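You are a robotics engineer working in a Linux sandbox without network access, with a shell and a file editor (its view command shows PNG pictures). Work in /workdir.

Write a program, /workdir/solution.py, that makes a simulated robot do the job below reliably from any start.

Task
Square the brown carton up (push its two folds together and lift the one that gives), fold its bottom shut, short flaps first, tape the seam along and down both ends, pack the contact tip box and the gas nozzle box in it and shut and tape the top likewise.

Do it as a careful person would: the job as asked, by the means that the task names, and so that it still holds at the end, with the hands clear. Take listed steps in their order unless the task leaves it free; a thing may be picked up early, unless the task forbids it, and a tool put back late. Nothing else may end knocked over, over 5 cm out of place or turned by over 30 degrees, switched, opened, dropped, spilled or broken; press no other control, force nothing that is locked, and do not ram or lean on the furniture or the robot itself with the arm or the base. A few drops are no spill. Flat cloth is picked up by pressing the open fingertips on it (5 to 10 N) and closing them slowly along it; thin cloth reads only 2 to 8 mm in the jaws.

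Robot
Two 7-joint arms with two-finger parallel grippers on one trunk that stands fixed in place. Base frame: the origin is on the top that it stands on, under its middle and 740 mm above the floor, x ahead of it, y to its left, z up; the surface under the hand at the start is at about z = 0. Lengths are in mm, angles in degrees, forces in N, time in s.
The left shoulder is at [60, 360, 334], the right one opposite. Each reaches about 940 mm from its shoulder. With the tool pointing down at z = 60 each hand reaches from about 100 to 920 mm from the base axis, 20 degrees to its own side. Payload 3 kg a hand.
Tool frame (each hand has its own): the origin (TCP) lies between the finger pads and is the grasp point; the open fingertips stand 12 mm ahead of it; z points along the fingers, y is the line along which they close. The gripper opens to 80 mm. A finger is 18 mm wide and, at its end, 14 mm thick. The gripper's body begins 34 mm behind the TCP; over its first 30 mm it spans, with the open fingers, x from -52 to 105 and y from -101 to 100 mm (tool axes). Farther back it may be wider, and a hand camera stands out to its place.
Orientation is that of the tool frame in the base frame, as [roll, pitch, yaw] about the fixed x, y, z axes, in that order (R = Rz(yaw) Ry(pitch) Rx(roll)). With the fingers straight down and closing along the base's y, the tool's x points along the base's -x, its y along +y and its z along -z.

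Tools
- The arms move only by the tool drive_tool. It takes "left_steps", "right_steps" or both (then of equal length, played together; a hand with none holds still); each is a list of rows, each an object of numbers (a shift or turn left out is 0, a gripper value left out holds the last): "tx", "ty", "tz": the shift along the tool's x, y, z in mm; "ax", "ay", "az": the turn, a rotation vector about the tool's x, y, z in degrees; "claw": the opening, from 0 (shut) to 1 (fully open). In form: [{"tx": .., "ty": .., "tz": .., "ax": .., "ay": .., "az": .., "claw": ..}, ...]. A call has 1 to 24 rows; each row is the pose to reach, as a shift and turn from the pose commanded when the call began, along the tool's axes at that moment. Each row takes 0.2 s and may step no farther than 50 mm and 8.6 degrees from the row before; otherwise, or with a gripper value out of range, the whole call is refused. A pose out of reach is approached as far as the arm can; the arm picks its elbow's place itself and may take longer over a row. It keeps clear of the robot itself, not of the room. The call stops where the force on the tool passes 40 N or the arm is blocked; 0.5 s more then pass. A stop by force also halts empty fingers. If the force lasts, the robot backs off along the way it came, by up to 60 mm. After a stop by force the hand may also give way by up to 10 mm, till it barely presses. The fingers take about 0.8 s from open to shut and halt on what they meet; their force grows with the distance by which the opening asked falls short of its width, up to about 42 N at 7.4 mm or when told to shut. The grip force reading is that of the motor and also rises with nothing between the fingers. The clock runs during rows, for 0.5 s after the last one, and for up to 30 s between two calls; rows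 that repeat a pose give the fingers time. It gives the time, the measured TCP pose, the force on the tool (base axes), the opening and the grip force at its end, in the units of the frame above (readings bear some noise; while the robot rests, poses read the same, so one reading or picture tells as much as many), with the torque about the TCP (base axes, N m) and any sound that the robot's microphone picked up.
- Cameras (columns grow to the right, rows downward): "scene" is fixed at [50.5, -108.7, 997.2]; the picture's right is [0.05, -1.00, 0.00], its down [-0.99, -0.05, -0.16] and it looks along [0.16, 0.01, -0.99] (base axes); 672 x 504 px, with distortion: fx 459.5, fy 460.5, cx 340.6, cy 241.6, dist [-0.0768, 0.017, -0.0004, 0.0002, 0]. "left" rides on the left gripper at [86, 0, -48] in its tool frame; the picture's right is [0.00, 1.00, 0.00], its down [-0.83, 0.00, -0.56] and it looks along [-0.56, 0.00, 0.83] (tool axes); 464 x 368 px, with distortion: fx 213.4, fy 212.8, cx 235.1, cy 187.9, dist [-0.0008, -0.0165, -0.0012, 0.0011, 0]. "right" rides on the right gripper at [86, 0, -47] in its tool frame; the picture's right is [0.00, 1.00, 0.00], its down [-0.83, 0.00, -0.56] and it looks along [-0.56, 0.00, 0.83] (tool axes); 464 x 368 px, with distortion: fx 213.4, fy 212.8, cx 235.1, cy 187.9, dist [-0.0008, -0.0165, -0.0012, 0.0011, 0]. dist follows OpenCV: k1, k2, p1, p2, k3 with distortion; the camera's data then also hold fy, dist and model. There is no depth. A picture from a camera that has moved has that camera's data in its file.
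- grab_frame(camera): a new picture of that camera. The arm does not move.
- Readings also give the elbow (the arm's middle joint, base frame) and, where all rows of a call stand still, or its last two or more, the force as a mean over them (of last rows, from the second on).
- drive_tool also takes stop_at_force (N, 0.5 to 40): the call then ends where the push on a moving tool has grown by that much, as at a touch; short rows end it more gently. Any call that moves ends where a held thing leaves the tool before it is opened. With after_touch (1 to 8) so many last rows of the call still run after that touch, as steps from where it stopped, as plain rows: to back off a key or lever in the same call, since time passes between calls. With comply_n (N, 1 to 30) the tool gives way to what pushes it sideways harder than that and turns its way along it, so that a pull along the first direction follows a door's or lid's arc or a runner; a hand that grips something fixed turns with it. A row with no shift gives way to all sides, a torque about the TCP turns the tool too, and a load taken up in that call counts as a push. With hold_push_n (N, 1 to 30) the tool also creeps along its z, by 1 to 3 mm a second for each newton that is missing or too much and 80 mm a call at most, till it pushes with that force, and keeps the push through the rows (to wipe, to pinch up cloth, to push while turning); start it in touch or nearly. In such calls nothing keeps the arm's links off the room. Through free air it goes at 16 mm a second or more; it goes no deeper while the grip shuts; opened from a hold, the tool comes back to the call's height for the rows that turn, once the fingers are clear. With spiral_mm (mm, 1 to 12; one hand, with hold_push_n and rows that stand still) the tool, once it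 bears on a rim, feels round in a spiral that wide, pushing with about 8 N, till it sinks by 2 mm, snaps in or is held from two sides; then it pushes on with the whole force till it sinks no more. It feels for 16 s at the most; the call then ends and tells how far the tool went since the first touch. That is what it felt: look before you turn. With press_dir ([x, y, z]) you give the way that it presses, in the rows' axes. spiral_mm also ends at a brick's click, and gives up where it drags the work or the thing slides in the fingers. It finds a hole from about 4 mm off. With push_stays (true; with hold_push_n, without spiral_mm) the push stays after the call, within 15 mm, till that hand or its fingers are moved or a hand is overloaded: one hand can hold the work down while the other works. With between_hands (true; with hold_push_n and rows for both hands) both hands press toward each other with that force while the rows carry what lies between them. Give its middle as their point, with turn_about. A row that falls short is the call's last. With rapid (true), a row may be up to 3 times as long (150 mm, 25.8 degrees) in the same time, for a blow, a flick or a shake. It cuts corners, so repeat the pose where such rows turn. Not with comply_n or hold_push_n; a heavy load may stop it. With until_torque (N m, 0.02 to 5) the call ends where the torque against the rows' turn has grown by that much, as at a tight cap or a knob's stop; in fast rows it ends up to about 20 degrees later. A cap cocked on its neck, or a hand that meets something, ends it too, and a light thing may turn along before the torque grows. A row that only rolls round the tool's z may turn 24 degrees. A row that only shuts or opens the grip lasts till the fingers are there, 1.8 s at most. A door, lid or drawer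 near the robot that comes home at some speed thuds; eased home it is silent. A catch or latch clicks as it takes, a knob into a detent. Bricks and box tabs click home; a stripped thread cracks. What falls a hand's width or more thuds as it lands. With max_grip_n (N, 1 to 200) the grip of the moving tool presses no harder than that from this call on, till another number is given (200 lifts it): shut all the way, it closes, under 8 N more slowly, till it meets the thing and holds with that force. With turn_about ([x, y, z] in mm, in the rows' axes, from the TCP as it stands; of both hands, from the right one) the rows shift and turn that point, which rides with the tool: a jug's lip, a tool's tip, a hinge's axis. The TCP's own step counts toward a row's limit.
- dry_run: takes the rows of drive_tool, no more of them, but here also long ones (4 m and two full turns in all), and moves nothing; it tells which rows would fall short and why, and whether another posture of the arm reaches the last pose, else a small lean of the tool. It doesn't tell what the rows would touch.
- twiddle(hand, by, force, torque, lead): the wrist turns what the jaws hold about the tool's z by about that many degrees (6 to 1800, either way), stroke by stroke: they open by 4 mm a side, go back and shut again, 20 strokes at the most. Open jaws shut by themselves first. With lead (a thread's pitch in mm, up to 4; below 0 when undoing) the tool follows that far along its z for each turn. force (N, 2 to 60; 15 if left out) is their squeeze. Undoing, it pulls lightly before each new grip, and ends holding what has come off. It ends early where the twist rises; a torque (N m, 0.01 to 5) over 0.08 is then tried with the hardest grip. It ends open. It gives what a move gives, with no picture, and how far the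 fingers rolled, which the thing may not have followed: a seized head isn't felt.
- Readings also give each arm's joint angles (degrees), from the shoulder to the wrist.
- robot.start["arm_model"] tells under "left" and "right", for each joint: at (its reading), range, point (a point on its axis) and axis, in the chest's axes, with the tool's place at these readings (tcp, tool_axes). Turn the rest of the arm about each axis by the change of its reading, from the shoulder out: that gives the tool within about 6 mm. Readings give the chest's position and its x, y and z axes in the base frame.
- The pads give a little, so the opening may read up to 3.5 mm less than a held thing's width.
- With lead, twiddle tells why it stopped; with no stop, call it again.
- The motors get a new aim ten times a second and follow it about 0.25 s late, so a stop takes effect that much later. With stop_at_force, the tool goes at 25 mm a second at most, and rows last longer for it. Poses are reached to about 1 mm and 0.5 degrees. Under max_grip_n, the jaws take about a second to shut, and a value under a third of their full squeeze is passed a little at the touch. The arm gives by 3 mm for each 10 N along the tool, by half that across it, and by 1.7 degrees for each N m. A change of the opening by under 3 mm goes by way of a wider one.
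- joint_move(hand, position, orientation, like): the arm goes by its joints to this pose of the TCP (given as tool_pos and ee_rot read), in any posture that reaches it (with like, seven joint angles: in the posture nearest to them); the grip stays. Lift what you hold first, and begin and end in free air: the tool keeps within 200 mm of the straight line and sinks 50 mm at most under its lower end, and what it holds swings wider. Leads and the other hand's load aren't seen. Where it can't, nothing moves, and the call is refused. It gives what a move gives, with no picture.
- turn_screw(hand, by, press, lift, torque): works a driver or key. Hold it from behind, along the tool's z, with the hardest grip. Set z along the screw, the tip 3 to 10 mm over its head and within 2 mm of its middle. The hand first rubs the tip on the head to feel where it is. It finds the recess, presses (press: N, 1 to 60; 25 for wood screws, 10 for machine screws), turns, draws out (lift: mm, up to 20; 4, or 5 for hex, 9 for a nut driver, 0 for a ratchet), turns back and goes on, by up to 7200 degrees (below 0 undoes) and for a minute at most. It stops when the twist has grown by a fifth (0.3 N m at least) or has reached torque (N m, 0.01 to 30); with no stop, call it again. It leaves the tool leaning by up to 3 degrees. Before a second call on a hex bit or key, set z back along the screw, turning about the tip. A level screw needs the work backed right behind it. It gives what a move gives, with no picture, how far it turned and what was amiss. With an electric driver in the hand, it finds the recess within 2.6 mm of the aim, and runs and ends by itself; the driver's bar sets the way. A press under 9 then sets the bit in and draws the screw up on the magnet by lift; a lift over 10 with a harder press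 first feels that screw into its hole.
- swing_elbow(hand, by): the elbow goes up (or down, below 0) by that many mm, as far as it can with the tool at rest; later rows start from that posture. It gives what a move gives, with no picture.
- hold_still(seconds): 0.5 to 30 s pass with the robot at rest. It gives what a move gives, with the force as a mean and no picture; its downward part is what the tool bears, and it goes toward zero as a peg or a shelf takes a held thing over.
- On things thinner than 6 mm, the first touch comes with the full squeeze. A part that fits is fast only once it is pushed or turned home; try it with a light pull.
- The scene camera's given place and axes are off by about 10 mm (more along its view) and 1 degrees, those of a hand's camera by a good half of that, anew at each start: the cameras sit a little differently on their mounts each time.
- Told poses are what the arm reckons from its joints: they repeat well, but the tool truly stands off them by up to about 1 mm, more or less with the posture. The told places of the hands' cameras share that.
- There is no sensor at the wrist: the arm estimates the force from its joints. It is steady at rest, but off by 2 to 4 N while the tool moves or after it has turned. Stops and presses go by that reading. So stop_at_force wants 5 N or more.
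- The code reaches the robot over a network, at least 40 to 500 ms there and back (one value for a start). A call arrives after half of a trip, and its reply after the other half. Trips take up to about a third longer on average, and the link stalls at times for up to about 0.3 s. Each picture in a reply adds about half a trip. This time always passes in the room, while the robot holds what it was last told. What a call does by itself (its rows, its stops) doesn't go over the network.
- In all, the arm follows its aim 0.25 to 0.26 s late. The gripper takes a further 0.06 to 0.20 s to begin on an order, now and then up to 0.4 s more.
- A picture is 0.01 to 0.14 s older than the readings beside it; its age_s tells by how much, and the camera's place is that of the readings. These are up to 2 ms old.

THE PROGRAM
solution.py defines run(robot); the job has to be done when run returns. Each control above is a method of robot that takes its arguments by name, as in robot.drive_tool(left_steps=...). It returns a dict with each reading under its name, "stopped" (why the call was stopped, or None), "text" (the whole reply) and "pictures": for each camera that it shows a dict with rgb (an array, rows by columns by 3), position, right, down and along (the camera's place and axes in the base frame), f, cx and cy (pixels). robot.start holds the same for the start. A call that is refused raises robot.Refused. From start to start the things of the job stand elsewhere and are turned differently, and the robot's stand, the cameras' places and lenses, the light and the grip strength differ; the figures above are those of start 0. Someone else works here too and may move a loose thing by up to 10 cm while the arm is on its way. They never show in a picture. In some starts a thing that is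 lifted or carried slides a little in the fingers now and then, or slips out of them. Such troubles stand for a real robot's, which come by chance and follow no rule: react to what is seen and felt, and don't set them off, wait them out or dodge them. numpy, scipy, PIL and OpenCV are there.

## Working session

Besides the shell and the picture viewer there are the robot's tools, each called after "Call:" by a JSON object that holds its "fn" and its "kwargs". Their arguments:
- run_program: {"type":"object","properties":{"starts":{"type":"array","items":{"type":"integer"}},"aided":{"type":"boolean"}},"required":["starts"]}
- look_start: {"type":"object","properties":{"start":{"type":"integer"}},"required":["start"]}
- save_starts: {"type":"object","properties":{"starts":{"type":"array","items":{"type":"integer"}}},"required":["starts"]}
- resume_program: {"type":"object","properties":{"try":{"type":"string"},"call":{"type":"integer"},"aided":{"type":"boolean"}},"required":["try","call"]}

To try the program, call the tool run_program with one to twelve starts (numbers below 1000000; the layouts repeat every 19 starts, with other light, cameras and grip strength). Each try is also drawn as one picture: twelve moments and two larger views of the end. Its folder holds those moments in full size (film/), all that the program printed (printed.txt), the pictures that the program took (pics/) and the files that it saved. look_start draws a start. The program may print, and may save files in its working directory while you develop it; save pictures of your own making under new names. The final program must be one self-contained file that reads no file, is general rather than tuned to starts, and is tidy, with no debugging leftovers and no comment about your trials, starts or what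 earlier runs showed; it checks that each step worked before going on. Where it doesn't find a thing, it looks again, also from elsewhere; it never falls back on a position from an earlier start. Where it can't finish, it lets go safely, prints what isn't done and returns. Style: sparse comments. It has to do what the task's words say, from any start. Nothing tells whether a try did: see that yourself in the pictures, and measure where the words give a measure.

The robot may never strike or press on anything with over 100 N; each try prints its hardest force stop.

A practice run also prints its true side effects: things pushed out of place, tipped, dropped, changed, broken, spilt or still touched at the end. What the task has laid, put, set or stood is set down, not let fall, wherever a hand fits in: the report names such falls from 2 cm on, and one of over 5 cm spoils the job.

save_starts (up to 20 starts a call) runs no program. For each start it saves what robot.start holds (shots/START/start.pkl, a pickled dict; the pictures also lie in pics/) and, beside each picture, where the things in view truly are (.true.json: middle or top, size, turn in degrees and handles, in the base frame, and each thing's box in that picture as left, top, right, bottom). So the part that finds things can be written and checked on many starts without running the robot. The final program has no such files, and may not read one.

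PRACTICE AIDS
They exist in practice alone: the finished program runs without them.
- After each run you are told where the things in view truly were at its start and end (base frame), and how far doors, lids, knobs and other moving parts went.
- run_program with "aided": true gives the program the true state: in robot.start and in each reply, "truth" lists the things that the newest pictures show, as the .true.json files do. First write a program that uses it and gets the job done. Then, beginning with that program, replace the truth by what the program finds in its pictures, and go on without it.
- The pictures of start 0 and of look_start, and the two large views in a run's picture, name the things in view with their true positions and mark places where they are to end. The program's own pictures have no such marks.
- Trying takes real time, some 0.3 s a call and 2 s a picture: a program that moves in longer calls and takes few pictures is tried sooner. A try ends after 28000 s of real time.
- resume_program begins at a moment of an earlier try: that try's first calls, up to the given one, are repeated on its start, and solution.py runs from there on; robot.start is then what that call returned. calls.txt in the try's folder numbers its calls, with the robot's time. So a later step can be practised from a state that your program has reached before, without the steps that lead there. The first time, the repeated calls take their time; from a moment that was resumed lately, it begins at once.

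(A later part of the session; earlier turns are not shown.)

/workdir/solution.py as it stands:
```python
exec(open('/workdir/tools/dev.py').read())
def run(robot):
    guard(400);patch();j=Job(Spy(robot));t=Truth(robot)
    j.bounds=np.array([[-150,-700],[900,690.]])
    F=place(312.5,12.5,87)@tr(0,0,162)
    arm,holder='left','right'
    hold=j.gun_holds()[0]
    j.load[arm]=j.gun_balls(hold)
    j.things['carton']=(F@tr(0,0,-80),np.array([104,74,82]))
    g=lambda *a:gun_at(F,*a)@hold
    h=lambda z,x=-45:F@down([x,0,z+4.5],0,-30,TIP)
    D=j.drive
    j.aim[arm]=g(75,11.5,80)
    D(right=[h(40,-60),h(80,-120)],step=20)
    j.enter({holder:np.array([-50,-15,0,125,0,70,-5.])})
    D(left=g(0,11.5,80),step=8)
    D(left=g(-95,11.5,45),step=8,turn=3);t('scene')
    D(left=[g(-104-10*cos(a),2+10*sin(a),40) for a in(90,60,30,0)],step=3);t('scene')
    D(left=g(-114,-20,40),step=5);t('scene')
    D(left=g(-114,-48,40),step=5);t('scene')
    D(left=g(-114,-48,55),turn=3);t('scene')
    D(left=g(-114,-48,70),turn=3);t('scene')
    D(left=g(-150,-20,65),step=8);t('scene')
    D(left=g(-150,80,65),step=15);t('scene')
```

View /workdir/v/a.png

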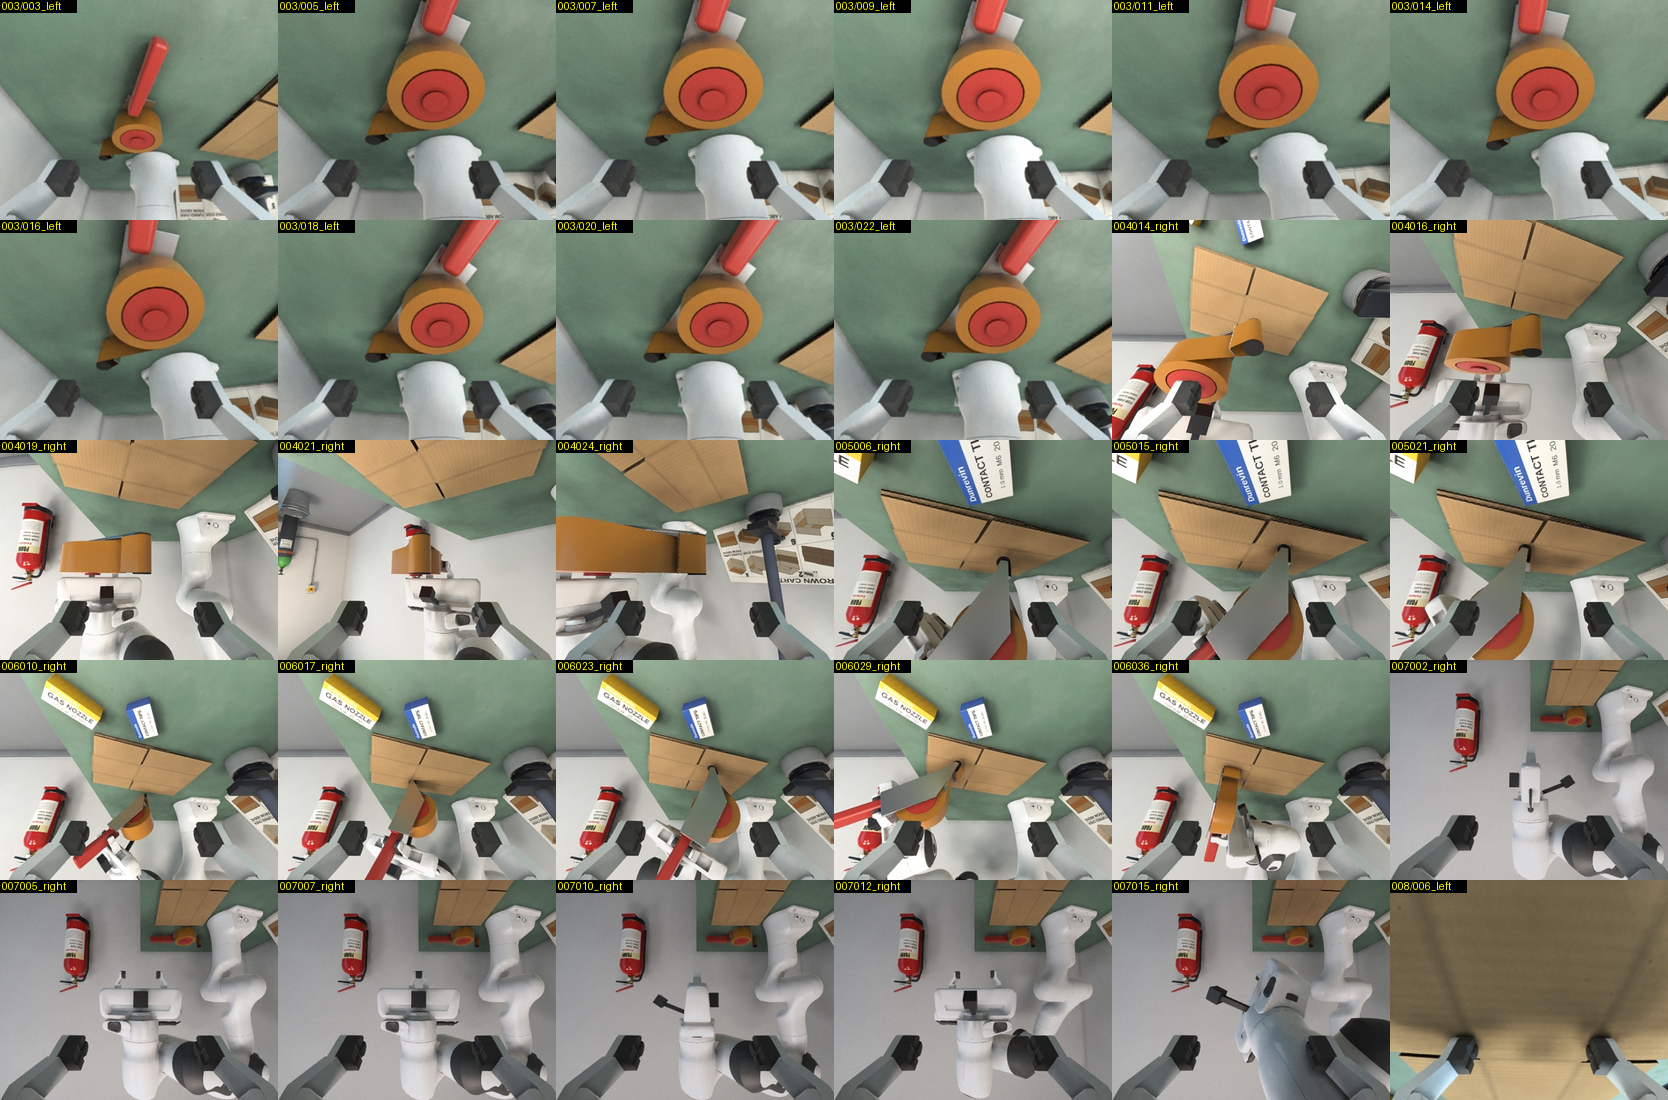

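```bash
cd /workdir; cat tools/plan.py | head -30; cat runs/012_start7/solution.py; cat runs/017_start7/printed.txt | cut -c1-200 | head -60; cat runs/028_start7/solution.py
```

```text
import sys;sys.path.insert(0,'/workdir/tools')
from kin import *;from lib1 import *
def dense(way,v=25,w=8):
    out=[way[0]]
    for A,B in zip(way,way[1:]):
        g=gap(A,B);m=int(max(g[0]/v,g[1]/w))+1;out+=[mix(A,B,k/m) for k in range(1,m+1)]
    return out
def seg(C,a,b):
    a=np.array(a,float);d=np.array(b)-a;t=np.clip((C-a)@d/(d@d),0,1);return np.linalg.norm(C-a-t[...,None]*d,axis=-1)
def clear(arm,Q,parts=False):
    C,R=balls(arm,Q);s=SIDE[arm]
    own=(seg(C[...,8:,:],(60,360*s,40),(60,360*s,334))-R[8:]-70).min(-1)
    fold=(np.linalg.norm(C[...,14:,None,:]-C[...,None,:4,:],axis=-1)-R[14:,None]-R[:4]).min((-1,-2))
    oth=(seg(C,(60,-360*s,40),(60,-360*s,334))-R-90).min(-1)
    pole=np.minimum(seg(C,(0,0,0),(0,0,100))-R-50,seg(C,(0,0,100),(-250,0,1000))-R-25).min(-1)
    wall=np.minimum(690-np.abs(C[...,1])-R,C[...,0]+300-R).min(-1)
    tab=(C[...,:15,2]-R[:15]).min(-1)
    P=np.stack([own,fold,oth,pole,wall,tab],-1)
    return P if parts else P.min(-1)
def best(arm,way,step=6,n=1,ok=None):
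    path=dense(way);Q=postures(arm,path[0],step)
    if not len(Q): return -99,None
    Q=Q[(margin(Q)>2)&(clear(arm,Q)>-10)]
    if ok is not None and len(Q): Q=Q[ok(Q)]
    if not len(Q): return -98,None
    P=track(arm,Q,path,it=2)
    jump=np.abs(np.diff(P,axis=1)).max((1,2)) if len(path)>1 else 0*Q[:,0]
    sc=np.minimum(np.minimum(margin(P).min(1),clear(arm,P).min(1)/2+5),40-jump)
    k=np.argsort(-sc)
    return (sc[k[0]],P[k[0]]) if n==1 else (sc[k[:n]],P[k[:n]])
import sys; sys.path.insert(0,'/workdir/tools')
from plan import *
def run(robot):
    b=Bot(robot)
    C=tr(302,-64,0)@rz(81)
    L=lambda x,z,t=0:C@tip([x,0,z],180,-t)
    R=lambda x,z,t=10:C@tip([x,0,z],0,-t)
    def at(phi,k=0):
        a=np.radians(phi);return L(100+(140-k)*np.cos(a)+4*np.sin(a),max(3,4+140*np.sin(a)-12))
    prep(b,'right',[R(-112,120),R(-112,3),R(-104,20,38)])
    prep(b,'left',[L(255,120),L(255,3)]+[at(p) for p in range(0,100,10)])
    b.go(left=[L(255,3)],right=[R(-112,3)],v=25)
    b.go(right=R(-100,3),v=3)
    for x in(243,240,238):
        b.go(left=L(x,3),v=3)
    b.pic('scene')
    for phi in(8,15,25):
        b.go(left=at(phi,3),v=4);b.pic('scene')
    b.go(left=[at(p,1) for p in(30,35,40,45,50)],v=6);b.log(['right']);b.pic('scene')
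22.4  l p[342.4 195.1  33.1] err[-0.6  0.1 -0. ] 0.5d F[ 0.3 -1.3  2.4] M[0.0, 0.1, -0.13] w79.9 q[ 132  -36 -117  156  -82   40   -8] 
22.4  r p[ 282.5 -183.9   26.8] err[-0.5  0.2 -0.7] 0.3d F[ 0.6 -5.1 -1.2] M[0.53, 0.18, 0.13] w79.9 q[  18   22   33  154  116  -11 -149] 
23.9  l p[342.6 195.6  20.5] err[-0.4  0.6  0.4] 0.6d F[ 0.2 -1.5  2.8] M[0.06, -0.1, -0.18] w79.9 q[ 135  -38 -120  155  -86   40   -6] 
23.9  r p[ 283.  -183.9   14. ] err[0.  0.2 0. ] 0.2d F[ 0.6 -3.1 -1.2] M[0.39, 0.04, 0.16] w79.9 q[  32   22   20  154  116   -6 -147] 
25.7  r p[ 284.4 -172.8   13.2] err[-0.5 -0.5 -0.3] 0.3d F[ 1.8 -3.9 -0.7] M[0.48, 0.2, 0.09] w79.9 q[  30   24   23  152  115   -8 -146] 
27.3  l p[339.8 178.8  20.3] err[-0.6  0.6  0.2] 0.4d F[0.7 3.2 2.7] M[0.07, 0.19, -0.27] w79.9 q[ 138  -40 -120  154  -85   42   -4] 
32.8  l p[338.9 169.3 136.5] err[0.1 0.7 1. ] 0.3d F[0.3 4.2 3.7] M[-0.09, -0.02, -0.12] w79.9 q[106 -36 -79 160 -60  52 -19] 
32.8  r p[ 292.8 -117.8   14.7] err[-1.  -1.7 -0.4] 0.7d F[-0.1 -8.8 -0.7] M[0.35, 0.05, -0.19] w79.9 q[  45   21    7  149  130    7 -159] 
36.0  l p[335.9 146.  154.3] err[0.7 0.5 0.9] 0.1d F[0.4 2.5 4.8] M[0.01, -0.1, -0.38] w79.9 q[109 -37 -76 158 -57  54 -18] 
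36.0  r p[302.3 -61.6  25.9] err[-0.3 -1.1 -0.1] 0.3d F[-3.3 -8.3 -4.5] M[0.75, -0.11, -0.13] w79.9 q[  45   19    2  152  138   30 -170] 
   T: c back bot=0; c back top=0; c back wall=74; c front bot=0; c front top=0; c inside@[365.0, 65.0, 84.0] yaw81.0; c left bot=0; c left top=0; c left wall=106; c right bot=-0; c right top=-0; c rig
38.1  l p[333.4 129.5 150.9] err[ 0.6 -0.7  1.8] 0.3d F[0.6 1.2 7.6] M[-0.14, -0.11, -0.09] w79.9 q[114 -35 -78 157 -55  52 -16] 
38.1  r p[299.8 -76.3  28.4] err[-0.2  0.  -0.6] 0.3d F[-0.6 -4.5 -4.9] M[0.48, 0.04, 0.05] w79.9 q[  45   17    2  154  137   31 -171] 
   T: c back bot=0; c back top=0; c back wall=70; c front bot=0; c front top=0; c inside@[364.0, 60.0, 79.0] yaw81.0; c left bot=0; c left top=0; c left wall=110; c right bot=-0; c right top=-0; c rig
41.5  r p[297.3 -93.5 201.2] err[-0.2 -0.9 -0.8] 0.3d F[-0.6 -7.3 -1.9] M[0.48, -0.09, 0.15] w79.9 q[ 24 -23  27 162  16  40 -45] 
   T: c back bot=0; c back top=0; c back wall=45; c front bot=0; c front top=0; c inside@[371.0, 98.0, 117.0] yaw81.0; c left bot=0; c left top=0; c left wall=135; c right bot=-0; c right top=-0; c ri
43.9  r p[ 278.6 -210.8  201.9] err[-0.1  0.4 -0.1] 0.4d F[ 2.7 -3.5  0.5] M[0.42, 0.49, 0.06] w79.9 q[ -7 -59  54 174  51  63 -83] 
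45.5  l p[328.5  99.5 143.3] err[ 0.4 -1.   2.2] 0.4d F[ 1.6 -2.5  5.6] M[0.03, -0.02, -0.21] w79.9 q[123 -31 -84 154 -54  50 -14] 
   T: c back bot=0; c back top=0; c back wall=64; c front bot=0; c front top=0; c inside@[362.0, 45.0, 74.0] yaw82.0; c left bot=0; c left top=0; c left wall=116; c right bot=-0; c right top=-0; c rig
47.5  l p[323.7  70.5 121.3] err[ 0.5  0.4 -0.3] 0.3d F[0.4 1.7 2.9] M[-0.12, 0.03, -0.18] w79.9 q[139 -29 -96 150 -52  46 -11] 
   T: c back bot=0; c back top=0; c back wall=47; c front bot=0; c front top=0; c inside@[362.0, 51.0, 74.0] yaw82.0; c left bot=-0; c left top=-0; c left wall=133; c right bot=-0; c right top=-0; c r
49.5  l p[322.5  55.4 116.5] err[ 4.2 16.2 31.9] 1.8d F[-0.3  0.   2.3] M[-0.06, 0.04, -0.12] w79.9 q[144 -28 -99 149 -54  44  -8] stopped in row 4 (left hand): the force on the tool passed its limit 
   T: c back bot=0; c back top=0; c back wall=45; c front bot=0; c front top=0; c inside@[363.0, 42.0, 74.0] yaw82.0; c left bot=-0; c left top=-0; c left wall=135; c right bot=-0; c right top=2; c ri
51.1  l p[324.4  52.2 116.3] err[ 8.2 26.8 65.2] 1.9d F[0.3 0.1 6.3] M[0.04, 0.15, -0.26] w79.9 q[ 146  -27 -100  148  -54   44   -8] stopped in row 3 (left hand): the force on the tool passed its lim
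   T: c back bot=0; c back top=0; c back wall=45; c front bot=0; c front top=0; c inside@[364.0, 37.0, 74.0] yaw82.0; c left bot=-0; c left top=-0; c left wall=135; c right bot=-0; c right top=2; c ri
   T: c back bot=0; c back top=0; c back wall=45; c front bot=0; c front top=0; c inside@[364.0, 37.0, 74.0] yaw82.0; c left bot=-0; c left top=-0; c left wall=135; c right bot=-0; c right top=2; c ri
53.2  l p[323.7  46.9 116.6] err[ 5.4  7.7 22. ] 1.9d F[1.1 0.1 6. ] M[0.14, 0.06, -0.01] w79.9 q[ 147  -28 -101  148  -53   45   -7] stopped in row 3 (left hand): the force on the tool passed its lim
   T: c back bot=0; c back top=0; c back wall=45; c front bot=0; c front top=0; c inside@[363.0, 32.0, 74.0] yaw81.0; c left bot=-0; c left top=-0; c left wall=135; c right bot=-0; c right top=2; c ri
55.1  l p[323.6  71.  137.3] err[ 0.4  0.9 -1. ] 0.3d F[ 0.3 -2.   1.8] M[0.34, -0.03, -0.3] w79.9 q[133 -28 -89 151 -50  47 -13]  stops so far:3, the hardest at 60 N
   T: c back bot=0; c back top=0; c back wall=58; c front bot=0; c front top=0; c inside@[361.0, 31.0, 74.0] yaw81.0; c left bot=-0; c left top=-0; c left wall=122; c right bot=-0; c right top=2; c ri
57.6  l p[329.9 111.9 168.7] err[ 0.1  0.2 -0.4] 0.1d F[-0.5 -1.2  0.7] M[0.13, 0.07, -0.17] w79.9 q[114 -34 -75 155 -51  55 -17]  stops so far:3, the hardest at 60 N
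   T: c back bot=0; c back top=0; c back wall=89; c front bot=0; c front top=0; c inside@[360.0, 25.0, 74.0] yaw81.0; c left bot=-0; c left top=-0; c left wall=91; c right bot=-0; c right top=2; c rig
60.1  l p[337.6 159.8 183.3] err[ 0.3  0.8 -0.8] 0.1d F[-1.6 -1.9  0.7] M[0.23, -0.07, -0.25] w79.9 q[101 -42 -68 159 -54  60 -21]  stops so far:3, the hardest at 60 N
   T: c back bot=0; c back top=0; c back wall=89; c front bot=0; c front top=0; c inside@[360.0, 25.0, 74.0] yaw81.0; c left bot=-0; c left top=-0; c left wall=91; c right bot=-0; c right top=2; c rig
71.1 wait l p[337.5 159.4 183.2] err[ 0.2  0.4 -0.9] 0.1d F[-1.7 -1.4  0.8] M[0.21, -0.11, -0.29] w79.9 q[101 -42 -68 158 -54  60 -21]  stops so far:3, the hardest at 60 N
71.1 wait r p[ 279.  -211.1  202.2] err[0.3 0.1 0.2] 0.4d F[ 1.6 -3.3  0.4] M[0.33, 0.4, 0.13] w79.9 q[ -7 -59  54 174  51  63 -83]  stops so far:3, the hardest at 60 N
   T: c back bot=0; c back top=0; c back wall=89; c front bot=0; c front top=0; c inside@[360.0, 25.0, 74.0] yaw81.0; c left bot=-0; c left top=-0; c left wall=91; c right bot=-0; c right top=2; c rig
exec(open('/workdir/tools/dev.py').read())
def run(robot):
    guard(400);patch();j=Job(robot);t=Truth(robot)
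    j.bounds=np.array([[-150,-700],[900,690.]])
    def F():
        t('scene');K=t.K()
        if K is None:K=tr(318,-7,117)@rz(90)@rx(-90)
        j.things['carton']=(K,np.array([104,116,74]))
        return place(K[0,3],K[1,3],heading(K))@tr(0,0,162.5)
    S=list(j.first_long_scripts(F()))
    for s in S:s.insert(3,t);s.insert(7,t);s.insert(10,t)
    side=j.perform(*S)[0]['side']
    j.rest('left')
    S=list(j.second_long_scripts(F(),-side,'right'))
    for s in S:s.insert(4,t)
    j.perform(*S);F()
```

```bash
cd /workdir; sed -n 30,45p tools/plan.py; cat runs/014_start7/solution.py | tail -12; grep -v T: runs/014_start7/printed.txt | cut -c1-150 | head -12
```

```text
    return (sc[k[0]],P[k[0]]) if n==1 else (sc[k[:n]],P[k[:n]])
def show(arm,way,tag='',**kw):
    s,P=best(arm,way,**kw)
    if P is None: print(tag,arm,'none');return
    print(tag,arm,'%.0f'%s,P[0].round().astype(int),P[-1].round().astype(int),'m%.0f'%margin(P).min(),clear(arm,P,True).min(0).round().astype(int));return P
def tip(p,yaw,tilt,off=(-9,0,12),roll=0): return down(p,yaw,tilt,roll)@tr(-np.array(off))
def prep(b,arm,way,good=10,step=4):
    q=np.array(b.r[arm+'_joint angles']);P=track(arm,q,dense([b.cmd[arm]]+way),it=2)[0]
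    s0=min(margin(P[2:]).min() if len(P)>2 else 99,clear(arm,P).min()/2+5,40-np.abs(np.diff(P,axis=0)).max())
    if s0>=good: b.go(**{arm:way[0]});return
    def ok(Q):
        L=q+(Q[:,None]-q)*np.linspace(0.1,1,10)[:,None];return clear(arm,L).min(1)>0
    sc,Ps=best(arm,way,step,400,ok)
    k=np.argmax(np.minimum(sc,good+3)-np.abs(Ps[:,0]-q).max(1)/60)
    print('prep',arm,'%.0f -> %.0f'%(s0,sc[k]),Ps[k,0].round())
    b.joint(arm,way[0],like=Ps[k,0])
from plan import *
def run(robot):
    b=Bot(robot)
    C=tr(302,-64,0)@rz(81)
    L=lambda x,z,t=0:C@tip([x,0,z],180,-t)
    R=lambda x,z,t=3:C@tip([x,0,z],0,-t)
    b.go(left=[L(255,7,-8)],right=[R(-112,2)],v=25)
    b.go(right=R(-100,2),v=3)
    b.go(left=L(235,7,-8),v=3);b.pic('left')
    for d,z in((4,7),(7,7),(10,7),(11,10),(11,14),(11,20),(11,30),(13,45)):
        b.go(left=L(235-d,z,-8),right=R(-100+d,2),v=3);b.pic('left')
    b.pic('scene')
22.7  l p[342.5 195.2  23.6] err[-0.5  0.2  3.5] 0.6d F[-0.2 -1.3  1.1] M[0.23, 0.04, -0.09] w79.9 q[ 134  -38 -119  156  -85   40   -6] stopped in ro
22.7  r p[ 281.9 -184.5   14. ] err[-1.1 -0.4  0.5] 1.0d F[ 2.5 -5.4  0.5] M[0.5, 0.42, 0.09] w79.9 q[  26   23   25  154  115   -8 -147] stopped in r
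24.5  r p[ 284.8 -172.6   13.3] err[-0.1 -0.3 -0.2] 0.4d F[-0.4 -4.4 -0.6] M[0.44, -0.07, 0.15] w79.9 q[  31   23   21  152  116   -7 -146]  stops so 
26.8  l p[340.3 177.1  19.5] err[ 0.4  1.8 -0.6] 0.6d F[1.5 6.1 2.3] M[0.21, 0.22, -0.12] w79.9 q[ 138  -40 -120  154  -85   42   -3]  stops so far:1,
28.3  l p[340.3 176.5  19.7] err[ 1.   5.2 -0.4] 0.9d F[ 2.5 18.3  6.3] M[0.19, 0.13, -0.4] w79.9 q[ 139  -40 -120  154  -84   43   -4]  stops so far:
28.3  r p[ 284.2 -175.1   13.1] err[-1.3 -6.8 -0.4] 0.4d F[ -3.4 -19.6   2.3] M[0.22, 0.09, 0.23] w79.9 q[  30   24   23  152  115   -8 -146]  stops s
29.7  l p[340.9 175.9  19.7] err[ 2.1  7.6 -0.4] 0.9d F[ 2.9 24.5  7.6] M[0.14, 0.07, -0.48] w79.9 q[ 139  -40 -119  154  -84   43   -4]  stops so far
29.7  r p[ 283.9 -175.2   13. ] err[-2.  -9.8 -0.5] 0.7d F[ -5.5 -28.4   3.5] M[0.2, 0.13, 0.29] w79.9 q[  28   24   24  152  115   -9 -146]  stops so
31.0  l p[341.  175.6  19.8] err[ 2.7 10.2 -0.3] 1.2d F[ 5.  34.1  8.7] M[0.32, 0.03, -0.64] w79.9 q[ 139  -40 -119  154  -84   43   -4]  stops so far
31.0  r p[ 284.  -175.2   13. ] err[ -2.4 -12.8  -0.5] 1.0d F[ -6.2 -35.5   3.6] M[0.09, -0.03, 0.31] w79.9 q[  27   24   25  152  114  -10 -145]  sto
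32.5  l p[341.3 175.5  21. ] err[ 3.1 11.1 -2.1] 1.4d F[ 4.8 35.1  2.3] M[0.43, -0.07, -0.57] w79.9 q[ 139  -40 -119  154  -84   44   -4]  stops so fa
32.5  r p[ 284.  -175.2   12.8] err[ -2.6 -13.8  -0.7] 1.2d F[ -5.8 -36.8   1.5] M[-0.01, 0.01, 0.3] w79.9 q[  28   24   24  152  115  -10 -145]  stop
```

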